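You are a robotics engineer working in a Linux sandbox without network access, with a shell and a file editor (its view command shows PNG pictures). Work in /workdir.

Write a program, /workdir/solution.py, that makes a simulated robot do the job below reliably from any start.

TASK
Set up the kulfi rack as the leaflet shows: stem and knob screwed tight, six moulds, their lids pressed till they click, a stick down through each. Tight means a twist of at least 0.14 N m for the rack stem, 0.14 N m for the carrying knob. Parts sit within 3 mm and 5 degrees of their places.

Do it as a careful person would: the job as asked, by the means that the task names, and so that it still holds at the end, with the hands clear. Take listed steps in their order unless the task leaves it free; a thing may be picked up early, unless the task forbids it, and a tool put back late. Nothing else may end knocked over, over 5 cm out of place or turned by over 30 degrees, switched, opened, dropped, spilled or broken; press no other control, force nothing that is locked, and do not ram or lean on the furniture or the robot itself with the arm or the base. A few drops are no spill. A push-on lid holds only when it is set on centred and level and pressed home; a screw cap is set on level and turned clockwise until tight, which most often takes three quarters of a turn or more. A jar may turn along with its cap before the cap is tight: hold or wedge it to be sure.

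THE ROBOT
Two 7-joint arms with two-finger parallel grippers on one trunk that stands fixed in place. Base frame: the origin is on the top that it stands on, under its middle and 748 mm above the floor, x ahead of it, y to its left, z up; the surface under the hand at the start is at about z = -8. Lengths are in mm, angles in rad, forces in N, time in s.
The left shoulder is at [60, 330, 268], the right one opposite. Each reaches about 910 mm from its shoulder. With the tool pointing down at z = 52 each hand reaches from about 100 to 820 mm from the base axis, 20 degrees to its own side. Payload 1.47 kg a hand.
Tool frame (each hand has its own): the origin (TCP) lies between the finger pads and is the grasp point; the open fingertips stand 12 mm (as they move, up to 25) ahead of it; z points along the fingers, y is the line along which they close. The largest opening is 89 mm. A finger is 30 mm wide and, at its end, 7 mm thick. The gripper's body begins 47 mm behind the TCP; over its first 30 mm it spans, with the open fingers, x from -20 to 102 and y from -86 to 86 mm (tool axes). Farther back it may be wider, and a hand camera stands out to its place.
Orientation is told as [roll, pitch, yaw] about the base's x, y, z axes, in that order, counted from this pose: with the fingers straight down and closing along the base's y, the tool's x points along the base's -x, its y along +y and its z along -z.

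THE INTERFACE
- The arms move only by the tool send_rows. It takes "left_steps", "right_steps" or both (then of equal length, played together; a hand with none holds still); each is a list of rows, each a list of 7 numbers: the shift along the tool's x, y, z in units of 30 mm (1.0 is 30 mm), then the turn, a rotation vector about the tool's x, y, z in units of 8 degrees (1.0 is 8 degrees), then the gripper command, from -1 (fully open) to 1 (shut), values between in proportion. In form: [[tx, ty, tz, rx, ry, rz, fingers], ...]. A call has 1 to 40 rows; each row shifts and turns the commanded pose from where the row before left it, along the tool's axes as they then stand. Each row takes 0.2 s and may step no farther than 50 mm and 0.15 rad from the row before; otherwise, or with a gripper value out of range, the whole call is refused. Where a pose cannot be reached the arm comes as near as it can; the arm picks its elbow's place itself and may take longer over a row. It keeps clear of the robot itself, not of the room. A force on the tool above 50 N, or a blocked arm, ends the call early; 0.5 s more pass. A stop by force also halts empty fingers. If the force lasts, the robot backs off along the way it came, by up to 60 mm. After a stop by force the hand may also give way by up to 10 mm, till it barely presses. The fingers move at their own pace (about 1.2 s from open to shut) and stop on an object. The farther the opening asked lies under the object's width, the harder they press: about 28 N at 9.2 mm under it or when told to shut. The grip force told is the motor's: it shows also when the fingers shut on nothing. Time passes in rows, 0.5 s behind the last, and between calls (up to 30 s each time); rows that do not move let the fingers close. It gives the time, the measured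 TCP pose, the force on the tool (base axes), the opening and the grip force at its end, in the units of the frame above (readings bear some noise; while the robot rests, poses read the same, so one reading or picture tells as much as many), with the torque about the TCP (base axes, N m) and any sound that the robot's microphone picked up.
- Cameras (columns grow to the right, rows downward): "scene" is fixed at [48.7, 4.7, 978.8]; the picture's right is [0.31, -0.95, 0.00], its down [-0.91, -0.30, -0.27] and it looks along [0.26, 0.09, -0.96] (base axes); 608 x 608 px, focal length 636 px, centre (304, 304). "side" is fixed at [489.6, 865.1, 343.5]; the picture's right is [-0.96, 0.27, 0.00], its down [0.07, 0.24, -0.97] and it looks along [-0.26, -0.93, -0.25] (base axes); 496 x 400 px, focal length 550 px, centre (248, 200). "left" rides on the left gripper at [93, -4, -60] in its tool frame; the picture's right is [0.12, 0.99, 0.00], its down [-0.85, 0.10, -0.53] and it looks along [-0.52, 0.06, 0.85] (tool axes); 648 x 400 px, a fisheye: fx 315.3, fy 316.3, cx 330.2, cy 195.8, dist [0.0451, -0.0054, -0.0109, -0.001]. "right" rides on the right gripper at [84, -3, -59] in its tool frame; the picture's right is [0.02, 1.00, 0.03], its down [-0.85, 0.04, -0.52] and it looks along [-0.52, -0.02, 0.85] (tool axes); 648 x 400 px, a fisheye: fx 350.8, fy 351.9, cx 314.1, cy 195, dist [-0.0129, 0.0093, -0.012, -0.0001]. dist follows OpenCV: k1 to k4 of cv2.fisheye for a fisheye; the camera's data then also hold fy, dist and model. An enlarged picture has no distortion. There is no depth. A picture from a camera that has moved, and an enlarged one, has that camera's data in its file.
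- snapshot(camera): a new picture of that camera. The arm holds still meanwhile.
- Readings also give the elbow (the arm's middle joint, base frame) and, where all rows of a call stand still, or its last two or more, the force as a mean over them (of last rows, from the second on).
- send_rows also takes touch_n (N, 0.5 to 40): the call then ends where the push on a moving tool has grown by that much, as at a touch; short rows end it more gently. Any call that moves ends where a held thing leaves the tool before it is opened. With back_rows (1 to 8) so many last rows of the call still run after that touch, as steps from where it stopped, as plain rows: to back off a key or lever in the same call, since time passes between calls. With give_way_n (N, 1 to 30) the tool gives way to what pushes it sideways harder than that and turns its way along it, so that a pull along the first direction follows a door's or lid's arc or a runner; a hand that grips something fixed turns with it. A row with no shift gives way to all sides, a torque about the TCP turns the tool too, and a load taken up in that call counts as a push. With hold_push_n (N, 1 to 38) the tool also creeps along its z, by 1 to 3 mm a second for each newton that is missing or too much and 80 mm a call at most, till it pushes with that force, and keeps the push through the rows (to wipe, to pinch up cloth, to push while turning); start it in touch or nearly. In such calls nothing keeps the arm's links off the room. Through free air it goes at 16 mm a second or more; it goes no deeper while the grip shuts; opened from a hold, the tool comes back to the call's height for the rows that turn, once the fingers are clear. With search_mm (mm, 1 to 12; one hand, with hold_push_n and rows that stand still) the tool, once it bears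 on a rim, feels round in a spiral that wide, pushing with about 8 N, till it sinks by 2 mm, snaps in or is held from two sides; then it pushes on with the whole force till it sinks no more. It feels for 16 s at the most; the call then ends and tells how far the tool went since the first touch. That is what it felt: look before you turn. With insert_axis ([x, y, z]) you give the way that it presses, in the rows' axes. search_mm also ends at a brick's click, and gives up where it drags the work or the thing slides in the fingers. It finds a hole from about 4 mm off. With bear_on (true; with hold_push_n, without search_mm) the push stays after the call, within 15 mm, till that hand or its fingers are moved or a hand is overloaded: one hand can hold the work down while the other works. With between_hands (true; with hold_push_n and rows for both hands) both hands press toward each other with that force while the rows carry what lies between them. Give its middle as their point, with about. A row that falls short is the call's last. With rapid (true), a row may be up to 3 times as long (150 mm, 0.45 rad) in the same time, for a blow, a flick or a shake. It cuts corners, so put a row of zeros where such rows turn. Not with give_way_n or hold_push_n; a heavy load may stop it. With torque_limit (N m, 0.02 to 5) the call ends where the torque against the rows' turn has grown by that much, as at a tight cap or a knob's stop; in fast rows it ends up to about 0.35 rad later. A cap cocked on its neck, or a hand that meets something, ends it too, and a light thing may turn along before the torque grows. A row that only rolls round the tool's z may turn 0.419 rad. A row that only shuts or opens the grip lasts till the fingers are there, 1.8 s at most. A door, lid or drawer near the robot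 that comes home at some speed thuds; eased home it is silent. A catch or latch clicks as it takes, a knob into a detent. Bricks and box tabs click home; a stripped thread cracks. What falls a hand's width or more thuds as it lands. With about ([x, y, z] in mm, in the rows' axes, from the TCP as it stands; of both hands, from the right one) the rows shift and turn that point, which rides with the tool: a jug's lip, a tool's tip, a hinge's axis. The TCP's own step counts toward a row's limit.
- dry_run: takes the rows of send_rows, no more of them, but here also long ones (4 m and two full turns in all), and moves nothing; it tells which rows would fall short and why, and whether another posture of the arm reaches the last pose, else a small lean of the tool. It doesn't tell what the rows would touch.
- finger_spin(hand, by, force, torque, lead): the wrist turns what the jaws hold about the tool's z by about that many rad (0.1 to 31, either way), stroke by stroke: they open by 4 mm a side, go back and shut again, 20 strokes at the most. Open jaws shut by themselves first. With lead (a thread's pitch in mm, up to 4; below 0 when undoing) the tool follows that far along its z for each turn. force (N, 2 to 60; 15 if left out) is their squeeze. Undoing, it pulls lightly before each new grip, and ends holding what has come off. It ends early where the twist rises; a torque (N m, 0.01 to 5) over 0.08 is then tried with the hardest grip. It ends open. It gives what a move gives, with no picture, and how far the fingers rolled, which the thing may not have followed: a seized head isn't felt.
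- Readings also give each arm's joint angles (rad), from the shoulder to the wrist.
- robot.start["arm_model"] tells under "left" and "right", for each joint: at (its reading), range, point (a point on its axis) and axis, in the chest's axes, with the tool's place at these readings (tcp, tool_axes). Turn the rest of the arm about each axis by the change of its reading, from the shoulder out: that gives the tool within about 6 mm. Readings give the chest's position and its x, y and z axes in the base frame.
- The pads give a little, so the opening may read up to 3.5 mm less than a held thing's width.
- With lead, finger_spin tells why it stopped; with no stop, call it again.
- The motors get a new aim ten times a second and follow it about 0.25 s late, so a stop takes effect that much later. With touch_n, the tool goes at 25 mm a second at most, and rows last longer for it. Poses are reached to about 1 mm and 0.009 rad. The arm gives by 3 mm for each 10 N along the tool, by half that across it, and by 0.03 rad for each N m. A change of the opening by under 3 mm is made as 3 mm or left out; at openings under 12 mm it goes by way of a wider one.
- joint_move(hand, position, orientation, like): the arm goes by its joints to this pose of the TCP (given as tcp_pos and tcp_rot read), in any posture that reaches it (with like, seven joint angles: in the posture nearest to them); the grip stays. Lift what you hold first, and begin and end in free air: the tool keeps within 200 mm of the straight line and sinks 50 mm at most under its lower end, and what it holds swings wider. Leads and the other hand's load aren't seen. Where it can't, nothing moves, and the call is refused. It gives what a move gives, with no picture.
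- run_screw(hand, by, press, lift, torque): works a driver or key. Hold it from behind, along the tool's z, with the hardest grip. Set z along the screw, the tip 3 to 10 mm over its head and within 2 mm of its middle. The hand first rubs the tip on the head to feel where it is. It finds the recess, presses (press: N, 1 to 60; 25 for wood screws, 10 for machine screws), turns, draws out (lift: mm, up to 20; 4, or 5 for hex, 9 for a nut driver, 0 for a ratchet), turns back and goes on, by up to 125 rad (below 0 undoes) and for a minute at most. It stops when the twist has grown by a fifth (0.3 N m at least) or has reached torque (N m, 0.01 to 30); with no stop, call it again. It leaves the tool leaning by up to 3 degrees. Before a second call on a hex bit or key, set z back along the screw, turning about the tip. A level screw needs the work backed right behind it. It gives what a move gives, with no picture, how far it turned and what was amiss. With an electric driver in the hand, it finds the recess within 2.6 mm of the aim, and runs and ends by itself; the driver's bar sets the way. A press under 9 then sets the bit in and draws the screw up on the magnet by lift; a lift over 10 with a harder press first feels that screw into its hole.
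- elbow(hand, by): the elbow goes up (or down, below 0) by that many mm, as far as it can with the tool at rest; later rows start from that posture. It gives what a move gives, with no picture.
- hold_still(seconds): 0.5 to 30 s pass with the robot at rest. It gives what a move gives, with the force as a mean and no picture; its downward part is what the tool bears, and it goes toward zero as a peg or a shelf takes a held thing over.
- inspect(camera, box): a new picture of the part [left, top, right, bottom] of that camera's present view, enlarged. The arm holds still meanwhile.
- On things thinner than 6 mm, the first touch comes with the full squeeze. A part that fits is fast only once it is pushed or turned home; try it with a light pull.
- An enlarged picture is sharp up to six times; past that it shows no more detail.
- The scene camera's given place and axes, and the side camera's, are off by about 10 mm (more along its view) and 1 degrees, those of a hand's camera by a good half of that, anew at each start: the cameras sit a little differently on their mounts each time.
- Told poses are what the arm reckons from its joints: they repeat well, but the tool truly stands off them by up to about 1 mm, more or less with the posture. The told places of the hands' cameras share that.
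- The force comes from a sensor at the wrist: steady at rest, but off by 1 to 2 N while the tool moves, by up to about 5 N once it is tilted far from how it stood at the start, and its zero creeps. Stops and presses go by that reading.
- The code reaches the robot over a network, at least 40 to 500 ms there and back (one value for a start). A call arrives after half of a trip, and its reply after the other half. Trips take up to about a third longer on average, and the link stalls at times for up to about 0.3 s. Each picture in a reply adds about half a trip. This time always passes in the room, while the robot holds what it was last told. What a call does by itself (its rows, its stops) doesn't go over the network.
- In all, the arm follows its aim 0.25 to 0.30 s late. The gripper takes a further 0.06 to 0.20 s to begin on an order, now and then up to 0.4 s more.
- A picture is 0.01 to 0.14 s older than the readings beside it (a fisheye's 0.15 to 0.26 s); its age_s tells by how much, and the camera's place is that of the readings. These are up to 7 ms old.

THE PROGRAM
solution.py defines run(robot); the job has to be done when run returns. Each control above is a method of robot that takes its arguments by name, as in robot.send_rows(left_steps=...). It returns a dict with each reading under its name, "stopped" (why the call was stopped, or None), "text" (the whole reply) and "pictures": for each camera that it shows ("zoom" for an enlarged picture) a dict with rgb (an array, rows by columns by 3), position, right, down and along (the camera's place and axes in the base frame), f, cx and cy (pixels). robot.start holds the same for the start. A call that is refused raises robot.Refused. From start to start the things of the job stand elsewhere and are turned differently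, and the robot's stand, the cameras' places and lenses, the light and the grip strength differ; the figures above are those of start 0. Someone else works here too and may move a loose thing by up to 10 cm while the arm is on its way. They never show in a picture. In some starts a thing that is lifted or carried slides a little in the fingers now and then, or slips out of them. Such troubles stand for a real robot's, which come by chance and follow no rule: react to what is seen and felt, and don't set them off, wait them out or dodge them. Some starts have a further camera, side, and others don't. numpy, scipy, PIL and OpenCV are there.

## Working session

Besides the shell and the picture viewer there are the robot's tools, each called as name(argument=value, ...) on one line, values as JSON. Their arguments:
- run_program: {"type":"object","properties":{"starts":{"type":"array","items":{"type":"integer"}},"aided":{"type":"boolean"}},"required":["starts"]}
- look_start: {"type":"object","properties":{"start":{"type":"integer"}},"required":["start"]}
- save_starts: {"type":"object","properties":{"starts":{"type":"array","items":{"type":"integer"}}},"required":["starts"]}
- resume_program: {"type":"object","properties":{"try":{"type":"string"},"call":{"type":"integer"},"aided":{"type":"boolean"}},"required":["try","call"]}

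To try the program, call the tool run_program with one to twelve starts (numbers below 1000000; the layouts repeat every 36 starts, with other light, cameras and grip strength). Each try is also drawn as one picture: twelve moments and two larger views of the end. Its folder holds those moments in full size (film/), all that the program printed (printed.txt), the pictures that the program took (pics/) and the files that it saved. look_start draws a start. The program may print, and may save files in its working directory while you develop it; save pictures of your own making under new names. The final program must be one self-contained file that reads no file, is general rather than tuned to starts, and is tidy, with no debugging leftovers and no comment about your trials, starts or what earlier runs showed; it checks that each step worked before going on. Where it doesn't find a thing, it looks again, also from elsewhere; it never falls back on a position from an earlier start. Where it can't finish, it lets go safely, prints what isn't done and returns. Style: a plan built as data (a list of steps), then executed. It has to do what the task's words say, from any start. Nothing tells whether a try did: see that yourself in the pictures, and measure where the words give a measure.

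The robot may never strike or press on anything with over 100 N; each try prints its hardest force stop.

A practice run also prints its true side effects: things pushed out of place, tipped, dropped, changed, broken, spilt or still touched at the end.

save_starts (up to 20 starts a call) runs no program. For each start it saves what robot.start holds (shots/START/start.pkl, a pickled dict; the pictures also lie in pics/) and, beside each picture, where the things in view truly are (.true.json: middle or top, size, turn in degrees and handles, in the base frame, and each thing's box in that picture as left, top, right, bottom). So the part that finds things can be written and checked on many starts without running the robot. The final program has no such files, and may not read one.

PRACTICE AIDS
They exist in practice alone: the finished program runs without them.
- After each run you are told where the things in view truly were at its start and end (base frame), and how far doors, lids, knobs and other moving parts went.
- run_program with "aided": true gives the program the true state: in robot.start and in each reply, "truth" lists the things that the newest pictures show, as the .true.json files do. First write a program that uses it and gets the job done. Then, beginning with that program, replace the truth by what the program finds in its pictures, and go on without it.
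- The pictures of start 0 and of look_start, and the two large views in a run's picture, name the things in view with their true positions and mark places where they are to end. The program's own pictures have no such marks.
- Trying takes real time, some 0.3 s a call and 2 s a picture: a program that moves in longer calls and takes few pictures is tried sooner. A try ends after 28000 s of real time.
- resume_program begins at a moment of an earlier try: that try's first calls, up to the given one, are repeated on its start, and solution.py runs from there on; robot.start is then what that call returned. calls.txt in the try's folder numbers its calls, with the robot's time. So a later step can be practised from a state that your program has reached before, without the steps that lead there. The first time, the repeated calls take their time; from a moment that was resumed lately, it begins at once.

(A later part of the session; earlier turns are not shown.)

```bash
cd /workdir; cat src/d_arm.py src/e_hand.py
```

```text
# ---------------------------------------------------------------- arms

FULL_OPENING, FINGER_WIDTH = 89.0, 30.0
ELBOW_RANGE = 0.72, 3.0     # an arm that is stretched or folded farther swings its elbow by itself
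# Balls that cover an arm with its joints at zero: link, then x, y (inward), z from the shoulder, and radius.
ARM_BALLS = np.array([
    (1, 0, 0, -95, 52), (1, 0, 65, -50, 48), (1, 0, 75, 0, 52), (2, 0, 0, 0, 52), (2, 0, 0, 70, 52),
    (2, 0, 0, 140, 54), (3, 0, 0, 190, 52), (3, 25, -60, 240, 52), (3, 52, -80, 293, 56), (4, 52, 0, 293, 52),
    (4, -25, 0, 380, 52), (4, -25, 0, 450, 50), (5, -25, 0, 495, 46), (5, -25, -55, 535, 36),
    (5, -25, -80, 580, 36), (5, -25, -70, 635, 50), (6, -25, 0, 635, 48), (6, -101, 0, 630, 46),
    (6, -101, 0, 690, 42), (6, -101, 0, 740, 40)], float)


def fingertip(opening):
    """How far the fingertips stand ahead of the TCP; the fingers swing on parallel links."""
    return np.sqrt(55.0 ** 2 - (opening / 2 - 9) ** 2) - 30


def hand_balls(opening, camera):
    """Balls (x, y, z, radius) in the tool frame that cover the gripper and its camera."""
    half, tip = opening / 2, fingertip(opening)
    finger = [(x, half + 3.5, tip - back, 4) for x in (-12, -6, 0, 6, 12) for back in (3.5, 10, 17, 24, 32)]
    finger += [(x, half + 10, tip - back, 5) for x in (-4, 4) for back in (14, 22, 30)]
    finger += [(x, half + out, tip - back, radius) for x in (-6, 6)
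               for out, back, radius in ((7, 38, 9), (14, 49, 11), (27, 61, 11))]
    finger += [(0, 0.6 * half + 45, tip - 70 - 0.2 * half, 16), (0, 0.3 * half + 42, -74 - 0.4 * half, 14),
               (0, 28, -72, 28), (0, 24, -100, 32), (0, 16, -130, 36), (-13, 38, -58, 14), (13, 38, -58, 14)]
    finger += [(-50, 7, z, 12) for z in (-88, -99, -110)]
    body = [(0, 0, -70, 28), (0, 0, -100, 34), (0, 0, -135, 38), (*(camera + (7, 0, -12)), 21)]
    body += [(*(share * (camera + (0, 0, -25)) + (1 - share) * np.array([35, 0, -120])), 10)
             for share in (0.2, 0.45, 0.7)]
    return np.vstack([finger, np.array(finger) * (1, -1, 1, 1), body])


class Arm:
    """Kinematics of one arm; all methods take many postures at once."""

    def __init__(self, start, hand):
        model = start["arm_model"][hand]
        chest = frame(np.array(start["chest axes"]).T, start["chest position"])
        self.side = 1 if hand == "right" else -1
        self.told_at = np.array(model["at"])
        self.low, self.high = np.array(model["range"]).T
        self.low[3], self.high[3] = ELBOW_RANGE
        self.points = carry(chest, model["point"])
        self.axes = unit(np.array(model["axis"]) @ chest[:3, :3].T)
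        self.shoulder = self.points[0]
        self.told_tool = chest @ frame(np.array(model["tool_axes"]).T, model["tcp"])
        self.twists = np.zeros((7, 4, 4))
        for twist, axis, point in zip(self.twists, self.axes, self.points):
            twist[:3, :3], twist[:3, 3] = np.cross(np.eye(3), axis), np.cross(point, axis)
        self.ball_links, self.ball_radii = ARM_BALLS[:, 0].astype(int), ARM_BALLS[:, 4]
        upright = np.c_[self.shoulder + ARM_BALLS[:, 1:4] * (1, self.side, 1), np.ones(len(ARM_BALLS))]
        self.ball_places = inverse(self.links(np.zeros(7))[self.ball_links - 1]) @ upright[..., None]

    def links(self, q):
        angle = (q - self.told_at)[..., None, None]
        links = np.eye(4) + np.sin(angle) * self.twists + (1 - np.cos(angle)) * (self.twists @ self.twists)
        for k in range(1, 7):
            links[..., k, :, :] = links[..., k - 1, :, :] @ links[..., k, :, :]
        return links

    def tool(self, q):
        return self.links(q)[..., 6, :, :] @ self.told_tool

    def balls(self, q):
        return (self.links(q)[..., self.ball_links - 1, :, :] @ self.ball_places)[..., :3, 0]

    def leeway(self, q):
        """The least angle that is left to any joint."""
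        return np.minimum(q - self.low, self.high - q).min(-1)

    def solve(self, goals, q, rounds):
        """Least-motion inverse kinematics from postures q; gives the postures and which of them arrived."""
        q = np.array(q, float)
        for _ in range(rounds):
            links = self.links(q)
            tool = links[:, 6] @ self.told_tool
            error = np.c_[(goals[:, :3, 3] - tool[:, :3, 3]) / 400,
                          0.5 * np.cross(tool[:, :3, :3], goals[:, :3, :3], axis=1).sum(2)]
            axes = (links[..., :3, :3] @ self.axes[..., None])[..., 0]
            points = (links[..., :3, :3] @ self.points[..., None])[..., 0] + links[..., :3, 3]
            slopes = np.concatenate([np.cross(axes, tool[:, None, :3, 3] - points) / 400, axes], 2)
            damping = (1e-5 + 0.05 * norm(error) ** 2)[:, None, None] * np.eye(6)
            step = (slopes @ np.linalg.solve(slopes.transpose(0, 2, 1) @ slopes + damping, error[..., None]))[..., 0]
            q += step / np.maximum(1, np.abs(step).max(1, keepdims=True) / 0.5)
        offset = inverse(goals) @ self.tool(q)
        return q, (norm(offset[:, :3, 3]) < 1) & (np.trace(offset, axis1=1, axis2=2) > 3.999)

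    def postures(self, goals, styles):
        """For each goal pose and each (elbow swing, forearm roll) style, a posture and whether it arrives."""
        goals = np.repeat(goals, len(styles), 0)
        swing, roll = np.tile(styles, (len(goals) // len(styles), 1)).T
        wrist = goals[:, :3, 3] - 250 * goals[:, :3, 2] - self.shoulder
        q = np.zeros((len(goals), 7))
        q[:, 0] = self.side * np.arctan2(wrist[:, 1], wrist[:, 0]) - swing
        q[:, 1] = np.interp(norm(wrist[:, :2]), (100, 400, 700), (-0.9, -0.3, 0.9))
        q[:, 2], q[:, 4], q[:, 5] = swing, roll, 1.1 * np.cos(roll)
        q[:, 3] = np.interp(norm(wrist), (150, 700), (2.8, 1.0))
        spin = inverse(self.tool(q)) @ goals
        q[:, 6] = self.side * np.arctan2(spin[:, 1, 0] - spin[:, 0, 1], spin[:, 0, 0] + spin[:, 1, 1])
        q, arrived = self.solve(goals, q, 14)
        return np.where(np.arange(7) == 3, q, wrap(q)), arrived


def between(begin, end, shares):
    """Poses along the straight way from one pose to another."""
    poses = np.tile(begin, (len(shares), 1, 1))
    poses[:, :3, :3] @= Rotation.from_rotvec(np.outer(shares, rotvec(inverse(begin) @ end))).as_matrix()
    poses[:, :3, 3] += np.outer(shares, end[:3, 3] - begin[:3, 3])
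    return poses


def gap_to_solids(centres, radii, solids, enough=60.0):
    """The least gap between each set of balls and the solids, up to enough."""
    gaps = np.full(centres.shape[:-2], enough)
    middles = centres.mean(-2)
    spans = (norm(centres - middles[..., None, :]) + radii).max(-1)
    for solid in solids:
        near = solid.distance(middles) - spans < gaps
        if near.any():
            gaps[near] = np.minimum(gaps[near], (solid.distance(centres[near]) - radii).min(-1))
    return gaps


def gap_to_balls(centres, radii, others, other_radii):
    squares = ((centres ** 2).sum(-1)[..., None] + (others ** 2).sum(-1)[..., None, :]
               - 2 * centres @ np.swapaxes(others, -1, -2))
    return (np.sqrt(np.maximum(squares, 0)) - radii[:, None] - other_radii).min((-1, -2))


# ---------------------------------------------------------------- hands

ROW_SHIFT, ROW_TURN = 30.0, np.radians(8)


class Trouble(Exception):
    """Something didn't go as planned."""


class NoWay(Trouble):
    """A move can't be made."""


class Link:
    """The robot's controls and its newest readings."""

    def __init__(self, robot):
        self.robot, self.readings = robot, robot.start
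        self.clicks = 0     # how many have been heard so far

    def call(self, control, **arguments):
        plain = {name: np.asarray(value).tolist() for name, value in arguments.items()}
        try:
            reply = getattr(self.robot, control)(**plain)
        except self.robot.Refused as refusal:
            raise NoWay(f"{control} was refused: {refusal}") from None
        if "left_tcp_pos" in reply:
            self.readings = reply
        self.clicks += any(text.startswith("heard") and ("snap" in text or "click" in text)
                           for text in reply["text"].splitlines())
        return reply

    def snapshot(self, camera):
        return self.call("snapshot", camera=camera)["pictures"][camera]

    def enlarge(self, camera, size, pixels):
        """An enlarged picture of the square round some pixels."""
        middle = np.clip((pixels.min(0) + pixels.max(0)) / 2, 0, size)
        half = max(np.ptp(pixels, axis=0).max() / 2, size.max() / 12)
        corners = np.clip([middle - half, middle + half], 0, size)
        return self.call("inspect", camera=camera, box=corners.ravel().astype(int))["pictures"]["zoom"]


class Hand:
    """An arm with its gripper and camera."""

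    def __init__(self, link, name):
        self.link, self.name, self.arm = link, name, Arm(link.readings, name)
        self.wide = View(link.readings["pictures"][name])
        self.mount = inverse(self.pose) @ self.wide.told
        self.correction = np.eye(4)
        self.opening = self.width
        self.parked = self.joints
        self.held = None    # a Part whose pose is in the tool's frame

    def reading(self, key):
        return np.array(self.link.readings[f"{self.name}_{key}"], float)

    @property
    def pose(self):
        axes = Rotation.from_euler("xyz", self.reading("tcp_rot")).as_matrix() @ TOOL_ZERO
        return frame(axes, self.reading("tcp_pos"))

    @property
    def joints(self):
        return self.reading("joint angles")

    @property
    def width(self):
        return float(np.clip(self.reading("width"), 0, FULL_OPENING))

    @property
    def twist(self):
        """The torque against a clockwise turn of the tool."""
        return -float(self.reading("ft_torque") @ self.pose[:3, 2])

    @property
    def load(self):
        """The held part in the base frame."""
        return self.held.moved(self.pose)

    @property
    def camera(self):
        return self.mount @ self.correction

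    @property
    def eye(self):
        return carry(self.pose, self.camera[:3, 3])

    def spans(self, part):
        """Whether the shut fingers stand as far apart as a part is wide."""
        return 0.75 * part.width - 2 < self.width < part.width + 3

    def balls(self, *openings):
        return np.unique(np.vstack([hand_balls(opening, self.mount[:3, 3]) for opening in openings]), axis=0)

    def palm(self):
        """The balls of the gripper's body and camera."""
        balls = self.balls(FULL_OPENING)
        return balls[balls[:, 3] > 20]

    def fingers(self):
        """The fingers as solids, for telling what they hide."""
        half, tip = self.width / 2, fingertip(self.width)
        return [box(self.pose @ turn(EZ * side), (-15, half, tip - back), (15, half + out, tip - front))
                for side in (0, np.pi) for out, back, front in ((8, 40, 0), (14, 40, 10), (38, 90, 40))]

    def send(self, steps, **options):
        """Play steps of (shift in mm, rotation vector in rad) in the tool's axes."""
        rows = np.c_[np.array(steps) / np.repeat([ROW_SHIFT, ROW_TURN], 3),
                     np.full(len(steps), 1 - 2 * self.opening / FULL_OPENING)]
        return self.link.call("send_rows", **{f"{self.name}_steps": rows}, **options)

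    def steps_to(self, goal, stride):
        offset = inverse(self.pose) @ goal
        count = int(np.clip(np.ceil(max(norm(offset[:3, 3]) / stride, norm(rotvec(offset)) / 0.12)), 1, 40))
        poses = between(self.pose, goal, np.linspace(0, 1, count + 1))
        steps = inverse(poses[:-1]) @ poses[1:]
        return np.c_[steps[:, :3, 3], rotvec(steps)]

    def short_of(self, goal):
        return float(norm(goal[:3, 3] - self.pose[:3, 3]))

    def move(self, goal, tolerance=3.0, stride=40.0):
        """Go straight through free air."""
        for _ in range(3):
            stopped = self.send(self.steps_to(goal, stride))["stopped"]
            if stopped:
                raise Trouble(stopped)
            if self.short_of(goal) < tolerance:
                return
        if self.short_of(goal) > tolerance + 2:
            raise NoWay("the arm fell short")

    def feel(self, goal, force, stride=4.0):
        """Go straight and slowly, till the goal or a touch of that force."""
        return self.send(self.steps_to(goal, stride), touch_n=force)

    def swing(self, pose, joints):
        """Go by the joints."""
        angles = Rotation.from_matrix(pose[:3, :3] @ TOOL_ZERO).as_euler("xyz")
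        reply = self.link.call("joint_move", hand=self.name, position=pose[:3, 3], orientation=angles, like=joints)
        if reply["stopped"]:
            raise Trouble(reply["stopped"])

    def grip(self, opening):
        opening = min(opening, FULL_OPENING)
        if abs(opening - self.opening) > 1:
            self.opening = opening
            self.send(np.zeros((1, 6)))

    def settle(self):
        self.link.call("hold_still", seconds=0.5)

    def look(self, points=None, border=0.0):
        """A picture from the resting hand, enlarged round the points if any are given."""
        if points is None:
            return View(self.link.snapshot(self.name), self.correction, self.fingers())
        local = carry(inverse(self.pose @ self.camera), points)
        pixels = self.wide.lens(np.vstack([local - (border, border, 0), local + (border, border, 0)]))
        return View(self.link.enlarge(self.name, self.wide.size, pixels), self.correction, self.fingers())
```

```bash
cd /workdir; cat src/f_world.py
```

```text
# ---------------------------------------------------------------- the room

SHOULDERS = (shift((60, 330, 0)), shift((60, -330, 0)))
ROBOT_BODY = [post(np.eye(4), 57, -20, 55), post(np.eye(4), 45, 55, 85), post(np.eye(4), 22, 85, 1400),
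              box(np.eye(4), (-95, -28, 78), (72, 28, 115)),
              *(box(foot, (-81, -81, -20), (81, 81, 0)) for foot in SHOULDERS),
              *(post(foot, radius, 0, top) for foot in SHOULDERS for radius, top in ((66, 11), (52, 150)))]


class World:
    """What is known of the table. The mat's pose is the middle of its top, with x away from the robot."""

    def __init__(self, mat, mat_half):
        self.mat, self.mat_half = mat, mat_half
        self.leaflet_span = -310, 310
        self.rack = None
        self.loose = []
        self.surveyed = False

    @property
    def scale(self):
        return self.rack.scale

    @property
    def leaflet(self):
        """The frame of the leaflet, which leans back behind the mat; z runs up the sheet."""
        return self.mat @ shift((195, 0, -MAT_THICKNESS)) @ turn(EY * np.radians(29.5))

    def inside_mat(self, points):
        """How far points lie within the mat's edge; below zero off the mat."""
        return (self.mat_half - np.abs(carry(inverse(self.mat), points)[..., :2])).min(-1)

    def ground(self, points):
        return self.mat[2, 3] - MAT_THICKNESS * (self.inside_mat(points) < 0)

    def floor(self):
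        return [box(self.mat, (*-self.mat_half, -50), (*self.mat_half, 0)),
                box(self.mat, (-2000, -2000, -500), (2000, 2000, -MAT_THICKNESS))]

    def fixtures(self):
        """The robot's body, the two walls, the things on the next table, and the leaflet."""
        right, left = self.leaflet_span
        return ROBOT_BODY + [box(self.mat, (-2000, -1200, -500), (2000, -610, 2000)),
                             box(self.mat, (400, -2000, -500), (1000, 2000, 2000)),
                             box(self.mat, (-2000, 640, -500), (2000, 2000, 200)),
                             box(self.leaflet, (-10, right, -80), (200, left, 350))]

    def things(self, *without):
        return [solid for thing in filter(None, [self.rack, *self.loose]) if thing not in without
                for solid in thing.solids()]

    def obstacles(self):
        """The kit as solids; till it has been surveyed, all the space in which it may stand."""
        if self.surveyed:
            return self.things()
        return [box(self.mat, (x, -2000, -50), (2000, 2000, top)) for x, top in ((-2000, 95), (50, 150))]

    def parts(self, kind):
        return [part for part in self.loose if part.kind == kind]

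    def free_spots(self, part, reserved=()):
        """A few roomy places on the mat to which a part may be moved."""
        grid = carry(self.mat, [(x, y, 0) for x in range(-200, 201, 20) for y in range(-400, 401, 20)])
        grid = grid[self.inside_mat(grid) > 25 + part.shape.height / 2]
        solids = *self.fixtures(), *self.things(part), *reserved
        room = np.min([solid.distance(grid + 12 * EZ) for solid in solids], 0)
        spots = []
        for k in np.argsort(0.05 * np.abs(grid[:, 1]) - np.minimum(room, 110)):
            if room[k] > max(45, 20 + part.shape.height / 2) and all(norm(grid[k] - spot) > 80 for spot in spots):
                spots.append(grid[k])
        return spots[:4]

    def footing(self, offsets=np.zeros(3)):
        """How far all of the rack's seats stand within the mat's edge, if it is shifted by some offsets."""
        seats = np.array([self.rack.member("mould", seat).pose[:3, 3] for seat in range(len(SEATS))])
        return self.inside_mat(offsets[..., None, :] + seats).min(-1)

    def room_for_rack(self):
        """A near place where the rack stands firmly on the mat, and the loose parts that are in its way."""
        centre, radius = self.rack.pose[:3, 3], PLATE_RADIUS * self.scale
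        offsets = np.array([(x, y, 0) for x in range(-201, 202, 6) for y in range(-201, 202, 6)], float)
        movable = [part for part in self.loose if part.kind in ("mould", "lid")]
        fixed = self.fixtures() + self.things(self.rack, *movable)
        room = np.min([solid.distance(centre + offsets + 20 * EZ) for solid in fixed], 0)
        met = np.zeros((len(movable), len(offsets)), bool)
        for row, part in zip(met, movable):
            points = (part.hull() - centre) * (1, 1, 0)
            nearest = np.clip(points @ offsets.T / norm(offsets) ** 2, 0, 1)[..., None] * offsets
            row[:] = norm(points[:, None] - nearest).min(0) < min(radius + 8, norm(points).min() - 0.5)
        k = np.argmin(norm(offsets) + 70 * met.sum(0) + 3 * np.maximum(radius + 60 - room, 0)
                      + 1e4 * (self.footing(offsets) < 3))
        return np.append((centre + offsets[k])[:2], self.mat[2, 3]), list(itertools.compress(movable, met[:, k]))

    def has_room(self, part):
        """Whether a part can be where it seems to be, without standing in something else."""
        core = 0.6 * part.hull() + 0.4 * part.middle if isinstance(part.shape, Shape) else part.middle
        return all(solid.distance(core).min() > 0 for solid in self.fixtures() + self.things())

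    def add(self, part):
        """Note a part; a block is taken to be full till a look shows otherwise."""
        self.loose.append(part)
        if isinstance(part.shape, Block):
            holes = [self.scale * np.array([0, y, HOLE_FLOOR]) for y in part.shape.holes]
            self.loose += [Part(part.shape.content, part.pose @ shift(hole), self.scale) for hole in holes]


# ---------------------------------------------------------------- getting about

STYLES = np.array([(0, 0), (0.7, 0), (-0.7, 0), (1.4, 0), (-1.4, 0)])
SPINS = np.array([turn(EZ * angle) for angle in np.linspace(0, 2 * np.pi, 36, endpoint=False)])
LIFTS = np.arange(0, 281, 35)
# Postures to wait in; they turn the shoulder's bulge to the back, out of the other hand's way.
PARKING = np.array(list(itertools.product([1.8], (-0.5, -0.25, 0.25), np.linspace(-2.8, -1, 19), (1.6, 1.9, 2.2),
                                          [0], [1.4], (-2.4, -0.8, 0.8, 2.4))))
TRAVEL_GAP = 20.0
JOINT_WEIGHTS = np.array([20, 20, 14, 14, 12, 12, 5])


@dataclass
class Station:
    """A tool pose that a hand can reach in a straight line from a hover, and its posture at the hover."""
    hand: Hand
    pose: np.ndarray
    rise: np.ndarray
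    joints: np.ndarray
    merit: float
    part: Part = None       # what is taken or left there
    opening: float = None   # how far the fingers have room to open

    @property
    def hover(self):
        return shift(self.rise) @ self.pose

    def withdraw(self):
        """Back the hand straight out, as far as the hover."""
        way, here = unit(self.rise), self.hand.pose
        self.hand.move(shift(way * (way @ (self.hover - here)[:3, 3])) @ here, stride=20)


def best(stations):
    return max(filter(None, stations), key=lambda station: station.merit, default=None)


class Pilot:
    """Chooses postures and ways that keep clear of everything. One hand works while the other is parked."""

    def __init__(self, hands, world):
        self.hands, self.world = hands, world
        self.working = None
        self.shunned = []
        self.dice = np.random.default_rng(0)

    def other(self, hand):
        return self.hands[hand is self.hands[0]]

    def loaded_balls(self, hand):
        """The hand's balls as it is now, with what it holds."""
        if hand.held is None:
            return hand.balls(hand.width)
        hull = hand.held.hull()
        return np.vstack([hand.balls(hand.width), np.c_[hull, np.ones(len(hull))]])

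    def arm_gaps(self, hand, q, balls):
        """For each posture, the least gap beyond a margin: of the arm to the room, and of the robot to itself."""
        world, arm, other = self.world, hand.arm, self.other(hand)
        own, radii, links = arm.balls(q), arm.ball_radii, arm.ball_links
        room = gap_to_solids(own[:, 4:], radii[4:], world.floor() + world.fixtures() + world.obstacles())
        moving, sizes = np.hstack([own, placed(arm.tool(q), balls)]), np.r_[radii, balls[:, 3]]
        outer = np.r_[links >= 6, np.ones(len(balls), bool)]
        itself = gap_to_balls(moving[:, outer], sizes[outer], own[:, links <= 2], radii[links <= 2])
        far = other.balls(FULL_OPENING)
        far_centres = np.vstack([other.arm.balls(other.parked), placed(other.arm.tool(other.parked), far)])
        across = gap_to_balls(moving, sizes, far_centres, np.r_[radii, far[:, 3]])
        return np.minimum.reduce([room - 8, itself - 18, across - 24])

    def gaps(self, hand, q):
        world, balls = self.world, self.loaded_balls(hand)
        solids = world.floor() + world.fixtures() + world.obstacles()
        return np.minimum(self.arm_gaps(hand, q, balls),
                          gap_to_solids(placed(hand.arm.tool(q), balls), balls[:, 3], solids))

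    def station(self, hand, poses, rise, balls, things, bonus=0.0, least_gap=1.0):
        """The best of some tool poses for a hand, each to be reached from a hover that lies off it by rise."""
        world, arm = self.world, hand.arm
        way = np.linspace(0, 1, int(norm(rise) / 15) + 2)[:, None, None, None] * rise
        centres = placed(poses, balls)
        gaps = gap_to_solids(centres + way, balls[:, 3], world.fixtures() + things, least_gap + 8).min(0)
        fits = (gaps > least_gap) & (gap_to_solids(centres, balls[:, 3], world.floor()) > 0)
        choices = np.flatnonzero(fits & (norm(poses[:, :3, 3] - arm.shoulder) < 900))
        if not len(choices):
            return None
        low, arrived = arm.postures(poses[choices], STYLES)
        good = arrived & (arm.leeway(low) > 0.08)
        low, choices = low[good], np.repeat(choices, len(STYLES))[good]
        if not len(choices):
            return None
        high, arrived = arm.solve(shift(rise) @ poses[choices], low, 6)
        bulky = balls[balls[:, 3] > 10]
        room = np.minimum(self.arm_gaps(hand, low, bulky), self.arm_gaps(hand, high, bulky))
        leeway = np.minimum(arm.leeway(low), arm.leeway(high))
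        merit = ((gaps + bonus)[choices] + 0.15 * room + 8 * np.minimum(leeway, 0.4)
                 - norm((high - hand.joints) * (2, 1, 1, 1, 1, 1, 0.6)) - 3 * (hand is not self.working)
                 - 0.7 * np.abs(high[:, 2]) - 6 * np.maximum(np.abs(high[:, 0]) - 1.7, 0))
        for posture in self.shunned:
            merit -= 10 * np.exp(-(norm(high - posture) / 0.6) ** 2)
        good = arrived & (room > 5) & (leeway > 0.08) & (np.abs(high - low).max(1) < 0.9)
        if not good.any():
            return None
        k = np.where(good, merit, -np.inf).argmax()
        return Station(hand, poses[choices[k]], rise, high[k], merit[k])

    def passable(self, hand, begin, end):
        """Whether the way by the joints is clear; near its ends it may be as close as they are."""
        q = np.linspace(begin, end, int(norm((end - begin) * JOINT_WEIGHTS)) + 6)
        places = hand.arm.tool(q)[:, :3, 3]
        if (norm(places - np.linspace(places[0], places[-1], len(q))).max() > 170
                or places[:, 2].min() < min(places[0, 2], places[-1, 2]) - 35):
            return False
        gaps = self.gaps(hand, q)
        near_ends = [gaps[k] - 1.5 + 0.1 * norm(places - places[k]) for k in (0, -1)]
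        return bool(np.all(gaps > np.minimum(TRAVEL_GAP, np.minimum(*near_ends))))

    def ladder(self, hand, q):
        """The postures straight above one, as far up as the way is free."""
        rungs = [q]
        for lift in LIFTS[1:]:
            found, arrived = hand.arm.solve((shift(EZ * lift) @ hand.arm.tool(q))[None], rungs[-1:], 4)
            if not arrived[0] or hand.arm.leeway(found[0]) < min(0.06, hand.arm.leeway(q) - 0.01):
                break
            rungs.append(found[0])
        gaps = self.gaps(hand, np.array(rungs))
        return rungs[:np.cumprod(gaps > min(gaps[0] - 1, 2)).sum()]

    def route(self, hand, goal):
        """A way to a posture: how far straight up, the postures to go through by the joints, and how far down."""
        trees = [[(lift, [q]) for lift, q in zip(LIFTS, self.ladder(hand, end))] for end in (hand.joints, goal)]
        pairs = sorted(itertools.product(*trees), key=lambda pair: sum(lift + 100 * bool(lift) for lift, _ in pair))
        for (up, out), (down, back) in pairs:
            if self.passable(hand, out[0], back[0]):
                return up, out + back, down
        for spread in np.linspace(0.2, 0.8, 600):
            begin, end = (tree[self.dice.integers(len(tree))][1][-1] for tree in trees)
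            q = begin + self.dice.random() * (end - begin) + spread * self.dice.normal(size=7)
            if hand.arm.leeway(q) < 0.1 or self.gaps(hand, q[None])[0] < TRAVEL_GAP:
                continue
            grown = []
            for tree in trees:
                lift, path = min(tree, key=lambda branch: norm((branch[1][-1] - q) * JOINT_WEIGHTS))
                if self.passable(hand, path[-1], q):
                    tree.append((lift, path + [q]))
                    grown.append(tree[-1])
            if len(grown) == 2:
                (up, out), (down, back) = grown
                return up, out + back[-2::-1], down
        raise NoWay("no clear way was found")

    def travel(self, hand, pose, joints):
        up, route, down = self.route(hand, joints)
        if up:
            hand.move(shift(EZ * up) @ hand.pose)
        for stop in route[1:-1]:
            hand.swing(hand.arm.tool(stop), stop)
        hand.swing(shift(EZ * down) @ pose, route[-1])
        if down:
            hand.move(pose)

    def park(self):
        hand = self.working
        if hand is not None:
            self.travel(hand, hand.arm.tool(hand.parked), hand.parked)
        self.working = None

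    def go(self, choose):
        """Take a hand to the hover of the station that choose gives, after parking the other hand."""
        self.shunned = []
        for _ in range(5):
            station = choose()
            if station is None:
                return None
            if station.hand is not self.working:
                self.park()
            self.working = station.hand
            try:
                self.travel(station.hand, station.hover, station.joints)
                return station
            except NoWay:
                self.shunned.append(station.joints)
        return None

    def choose_parking(self, hand):
        """Move a hand off to its own end of the mat, where it will wait from now on."""
        aside = -hand.arm.side * carry(inverse(self.world.mat), hand.arm.tool(PARKING)[:, :3, 3])[:, 1]
        merit = (np.minimum(aside, 520) + 20 * np.minimum(self.gaps(hand, PARKING), 30)
                 - 8 * norm(PARKING - hand.joints) - 150 * PARKING[:, 1])
        self.travel(hand, hand.arm.tool(PARKING[merit.argmax()]), PARKING[merit.argmax()])
        hand.parked = hand.joints

    def lookout(self, hand, target, distance, slants, bearing=None):
        """A station from which a hand's camera faces a target, if it can at the first slant and from that bearing."""
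        camera = frame(np.array([EY, EX, -EZ]).T * (-1, -1, 1), EZ * distance)
        poses = np.concatenate([shift(target) @ SPINS @ turn(EY * slant) @ camera for slant in slants])
        wish = np.zeros(len(SPINS)) if bearing is None else 12 * SPINS[:, :3, 0] @ heading(bearing)
        bonus = np.concatenate([wish - 4 * k for k in range(len(slants))])
        return self.station(hand, poses @ inverse(hand.camera), 0 * EZ, self.loaded_balls(hand),
                            self.world.obstacles(), bonus, 12)
```

```bash
cd /workdir; cat src/i_handle.py src/z_run.py; cat w/build.sh w/devtail.py
```

```text
# ---------------------------------------------------------------- handling parts

# Groups of leans that a hand may have from the axis of what it holds, from the most natural on.
LEANS = ((0.0, 0.13, 0.26), (0.4, -0.25, -0.5), (-0.7, -0.85, -1.0), (-1.15, -1.3, -1.45))
ANY_LEANS = LEANS + ((1.2, 1.5, 1.8), (-1.8, -2.1, -2.4, 2.1), (np.pi, -2.8))
SPARES = (14, 7)    # how much wider than a part the fingers open
PICK_RISE = 100 * EZ
TOUCH = 4.0


def steepest(poses):
    """Of some tool poses, the one that points down the most."""
    return poses[poses[:, 2, 2].argmin()]


class Handler:
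    """Takes parts up and puts them down."""

    def __init__(self, scout):
        self.scout, self.pilot, self.world, self.hands = scout, scout.pilot, scout.world, scout.hands

    def holder(self):
        return next((hand for hand in self.hands if hand.held), None)

    def approach(self, hand, part, poses, rise, bonus=0.0, things=None):
        """The best station for taking or leaving a part at one of some tool poses, or None."""
        things = self.world.things(part) if things is None else things
        for spare in SPARES:
            balls = hand.balls(part.width, part.width + spare)
            station = self.pilot.station(hand, poses, rise, balls, things, bonus + 0.5 * spare)
            if station:
                return replace(station, part=part, opening=part.width + spare)
        return None

    def reach(self, choose, what):
        station = self.pilot.go(choose)
        if station is None:
            raise NoWay(f"{what} can't be reached")
        return station

    def grasp(self, hand, part, lean, bonus=0.0, things=None):
        """A station for taking a part with some lean, with the fingertips kept just off the ground."""
        poses, palm = part.pose @ SPINS @ part.grip(lean), hand.palm()
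        if gap_to_solids(placed(poses[:1], palm), palm[:, 3], part.solids())[0] < 3:
            return None
        if part.lying:
            poses = steepest(poses)[None]
        lowest = poses[:, 2, 3] + poses[:, 2, 2] * fingertip(part.width) - np.abs(poses[:, 2, 0]) * FINGER_WIDTH / 2
        poses[:, 2, 3] += np.maximum(0, self.world.ground(part.on_axis(part.hold.height)) + 1.5 - lowest)
        return self.approach(hand, part, poses, PICK_RISE, bonus, things)

    def choose_pick(self, parts, delivery, groups=LEANS):
        """A station at the first of some parts that can be taken with a grip for which delivery has a station too."""
        for leans in groups:
            onward = [(hand, lean, delivery(hand, parts[0].grip(lean))) for hand in self.hands for lean in leans]
            for part in parts:
                station = best(self.grasp(hand, part, lean, then.merit) for hand, lean, then in onward if then)
                if station:
                    return station
        return None

    def descend(self, station, goal):
        """Bring the open fingers down round a part; round one that lies they go till they graze the ground."""
        hand, part = station.hand, station.part
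        hand.move(shift(unit(station.rise) * (part.hold.depth + 28 + part.lying * part.shape.radius)) @ goal)
        hand.feel(shift(-2.5 * EZ * part.lying) @ goal, TOUCH + 1)
        if hand.short_of(goal) > 3 + part.lying:
            station.withdraw()
            raise Trouble(f"the fingers met something on their way to the {part.kind}")

    def pick(self, station):
        """From its hover, take a loose part up."""
        hand, part = station.hand, station.part
        grip = inverse(part.pose) @ station.pose
        hand.grip(station.opening)
        hand.move(shift(0.6 * station.rise) @ station.pose)
        hand.settle()
        try:
            if not self.scout.examine(hand, part, LIKELY):
                raise Trouble(f"the {part.kind} isn't where it was")
            self.descend(station, part.pose @ grip)
            hand.grip(0)
            if not hand.spans(part):
                raise Trouble(f"the fingers missed the {part.kind}")
        except Trouble:
            self.release(station)
            self.scout.lose(hand, part)
            raise
        self.world.loose.remove(part)
        hand.held = part.moved(inverse(hand.pose))
        station.withdraw()
        self.check_grip(hand)

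    def berths(self, part, tilt, reserved):
        """Poses on free spots of the mat in which a part may be left at a tilt, to be taken by its top later."""
        world, rest = self.world, part.shape.rest(tilt, part.scale)
        laid = [Part(part.kind, shift(spot + 3 * EZ) @ spin @ rest, part.scale)
                for spot in world.free_spots(part, reserved) for spin in SPINS[::2]]
        return [there.pose for there in laid
                if not tilt or any(self.grasp(hand, there, -0.7, things=world.things(part)) for hand in self.hands)]

    def landings(self, part, reserved=()):
        """For each way to leave a part, the best first, what gives the station for it from a hand and its grip."""
        def landing(berths, hand, grip):
            turned = inverse(berths[0]) @ steepest(berths[0] @ SPINS @ grip)
            return self.approach(hand, part, berths @ turned, PICK_RISE)

        ways = (self.berths(part, tilt, reserved) for tilt in part.shape.tilts if tilt < np.pi)
        return (partial(landing, berths) for berths in ways if berths)

    def put_down(self, station):
        """From its hover, set the held part down, and see how it comes to rest."""
        hand = station.hand
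        hand.move(shift(20 * EZ) @ station.pose)
        hand.feel(shift(-12 * EZ) @ station.pose, TOUCH)
        self.check_grip(hand)
        self.scout.lost_near = hand.load.middle
        self.release(station)
        self.scout.survey()

    def unload(self, reserved=()):
        """Put down what a hand holds, if anything."""
        hand = self.holder()
        if hand:
            stations = (self.pilot.go(partial(landing, hand, inverse(hand.held.pose)))
                        for landing in self.landings(hand.held, reserved))
            station = next(filter(None, stations), None)
            if station is None:
                raise NoWay("no free place can be reached")
            self.put_down(station)

    def set_aside(self, parts, reserved=()):
        """Move one of some parts to a roomy place, and leave it upright if one grip can turn it so far."""
        for part in parts:
            for landing in self.landings(part, reserved):
                for part.taken_at in range(len(part.shape.holds)):
                    station = self.pilot.go(partial(self.choose_pick, [part], landing, ANY_LEANS))
                    if station:
                        print("  aside", station.hand.name, station.pose[:3, 3], "lean %.2f" % angle_between(station.pose[:3, 2], -part.pose[:3, 2]), "open %.0f" % station.opening)  # DEV
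                        self.pick(station)
                        return self.unload(reserved)
            part.taken_at = 0
        raise NoWay(f"no {parts[0].kind} can be reached")

    @staticmethod
    def check_grip(hand):
        if not hand.spans(hand.held):
            raise Trouble(f"the {hand.held.kind} has slipped out")

    @staticmethod
    def release(station):
        station.hand.grip(station.opening)
        station.hand.held = None
        station.withdraw()

    def recover(self):
        """After a trouble, note whether a part has left the fingers, and over what place."""
        hand = self.holder()
        if hand:
            hand.settle()
            if not hand.spans(hand.held):
                self.scout.lost_near, hand.held = hand.load.middle, None


# ---------------------------------------------------------------- the job

TRIES = 6


class Job:
    """The actions that the plan is made of."""

    def __init__(self, robot):
        link = Link(robot)
        self.hands = [Hand(link, name) for name in HANDS]
        self.world = World(*find_mat(View(robot.start["pictures"]["scene"])))
        self.pilot = Pilot(self.hands, self.world)
        self.scout = Scout(link, self.pilot)
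        self.handler = Handler(self.scout)
        self.fitter = Fitter(self.handler)

    def plan(self):
        """The steps in their order, as (name, action, arguments...)."""
        pilot, scout, fitter, seats = self.pilot, self.scout, self.fitter, range(len(SEATS))
        return [
            *((f"clear the {hand.name} hand from the view", pilot.choose_parking, hand) for hand in self.hands),
            *((f"measure the rack with the {hand.name} hand", scout.calibrate, hand) for hand in self.hands),
            ("find the parts", scout.survey),
            ("set the stem on", fitter.set_on, "stem"),
            ("screw the stem tight", fitter.screw_tight, "stem"),
            ("set the knob on", fitter.set_on, "knob"),
            ("screw the knob tight", fitter.screw_tight, "knob"),
            ("stand the rack firmly on the mat", fitter.steady),
            *((f"put mould {seat + 1} in", fitter.set_on, "mould", seat) for seat in seats),
            *(step for seat in seats for step in ((f"set lid {seat + 1} on", fitter.set_on, "lid", seat),
                                                  (f"click lid {seat + 1} home", fitter.press_home, seat))),
            *((f"put stick {seat + 1} in", fitter.set_on, "stick", seat) for seat in seats),
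            ("take the hands clear", pilot.park),
        ]

    def attempt(self, name, action, *arguments):
        """Do a step, and again after a trouble; tells whether it was done."""
        for _ in range(TRIES):
            try:
                self.handler.recover()
                action(*arguments)
                dev_state(self, name)  # DEV
                return True
            except Trouble as trouble:
                print(f"{name}: {trouble}")
        return False

    def give_up(self):
        """Put down what is held and take the hands clear."""
        self.attempt("put the held part down", self.handler.unload)
        self.attempt("take the hands clear", self.pilot.park)


def run(robot):
    job = Job(robot)
    plan = job.plan()
    plan = dev_plan(job, plan)  # DEV
    for index, step in enumerate(plan):
        if not job.attempt(*step):
            job.give_up()
            print("Not done:", "; ".join(name for name, *_ in plan[index:]))
            return
    print("The kulfi rack is set up.")
#!/bin/bash
# build.sh dev|final [extra tail files]
cd /workdir
if [ "$1" = final ]; then cat src/*.py | grep -v '# DEV$' > solution.py; else shift; cat src/*.py w/devtail.py "$@" > solution.py; fi
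python -m py_compile solution.py && wc -l solution.py


# ================= DEV ONLY
import pickle, time, traceback, base64
np.set_printoptions(suppress=True, precision=1, linewidth=220)
RESUME = None
UNTIL = None
class Recorder:
    def __init__(s, robot):
        s.robot, s.start, s.Refused, s.log = robot, dict(robot.start), robot.Refused, []
        s.t0 = time.time(); s.base = RESUME['call'] if RESUME else 0
        if RESUME: s.start['pictures'] = {c: s.snapshot(camera=c)['pictures'][c] for c in ('scene', 'left', 'right')}
    def __getattr__(s, name):
        def call(**k):
            t = time.time()
            try: o = getattr(s.robot, name)(**k)
            except s.Refused as e:
                s.log.append((name, k, str(e))); print('  #%d REFUSED' % s.count(), name, e); raise
            e = dict(o); e['pictures'] = {c: {a: b for a, b in p.items() if a != 'rgb'} for c, p in o['pictures'].items()}; e['real'] = time.time() - t
            s.log.append((name, k, e))
            extra = [l for l in o['text'].split('\n') if not l.startswith(('left_', 'right_', 'chest', 'clock')) and 'joints allow' not in l and 'as was asked' not in l and 'stops so far' not in l and 'mean' not in l]
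            if extra and name not in ('snapshot', 'inspect'): print('  #%d t=%s' % (s.count(), o.get('clock')), name, extra)
            return o
        return call
    def count(s): return s.base + sum(not isinstance(l[2], str) for l in s.log)
def dev_state(job, tag):
    world, hands = job.world, job.hands
    P = lambda p: p and (p.kind, p.pose)
    st = dict(mat=world.mat.copy(), half=world.mat_half, span=world.leaflet_span, rack=world.rack and (world.rack.pose, world.rack.scale, list(world.rack.fitted)), loose=[P(p) for p in world.loose], surveyed=world.surveyed,
              hands=[dict(correction=h.correction, parked=h.parked, mount=h.mount, opening=h.opening, held=P(h.held)) for h in hands], call=REC.count(), tag=tag,
              working=job.pilot.working and job.pilot.working.name, clicked=set(job.fitter.clicked))
    STATES.append(st)
    print('== [%s] call %d sim %.0f real %.0f cpu %.0f' % (tag, REC.count(), hands[0].link.readings['clock'], time.time() - REC.t0, time.process_time()))
def dev_plan(job, plan):
    names = [step[0] for step in plan]
    end = names.index(UNTIL) + 1 if UNTIL else None
    if not RESUME: return plan[:end]
    st, w = RESUME, job.world
    w.mat, w.mat_half, w.rack, w.surveyed = st['mat'], st['half'], Rack(*st['rack']), st.get('surveyed', True)
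    w.loose = [Part(k, p, w.scale) for k, p in st['loose']]; w.leaflet_span = st.get('span', w.leaflet_span)
    for h, d in zip(job.hands, st['hands']):
        h.correction, h.parked, h.mount, h.opening = d['correction'], d['parked'], d['mount'], d['opening']
        if np.abs(h.joints - h.parked).max() > 0.1: job.pilot.working = h
    job.fitter.clicked = st.get('clicked', set())
    return plan[names.index(st['tag']) + 1:end]
STATES = []
def dev_note(tag, **k): REC.log[-1][2].setdefault('notes', []).append((tag, k))
_run = run
def run(robot):
    global REC
    REC = Recorder(robot)
    try: _run(REC)
    except Exception: print(traceback.format_exc())
    finally:
        pickle.dump((REC.log, STATES), open('log.pkl', 'wb'))
        print('\n' * 2000)
```

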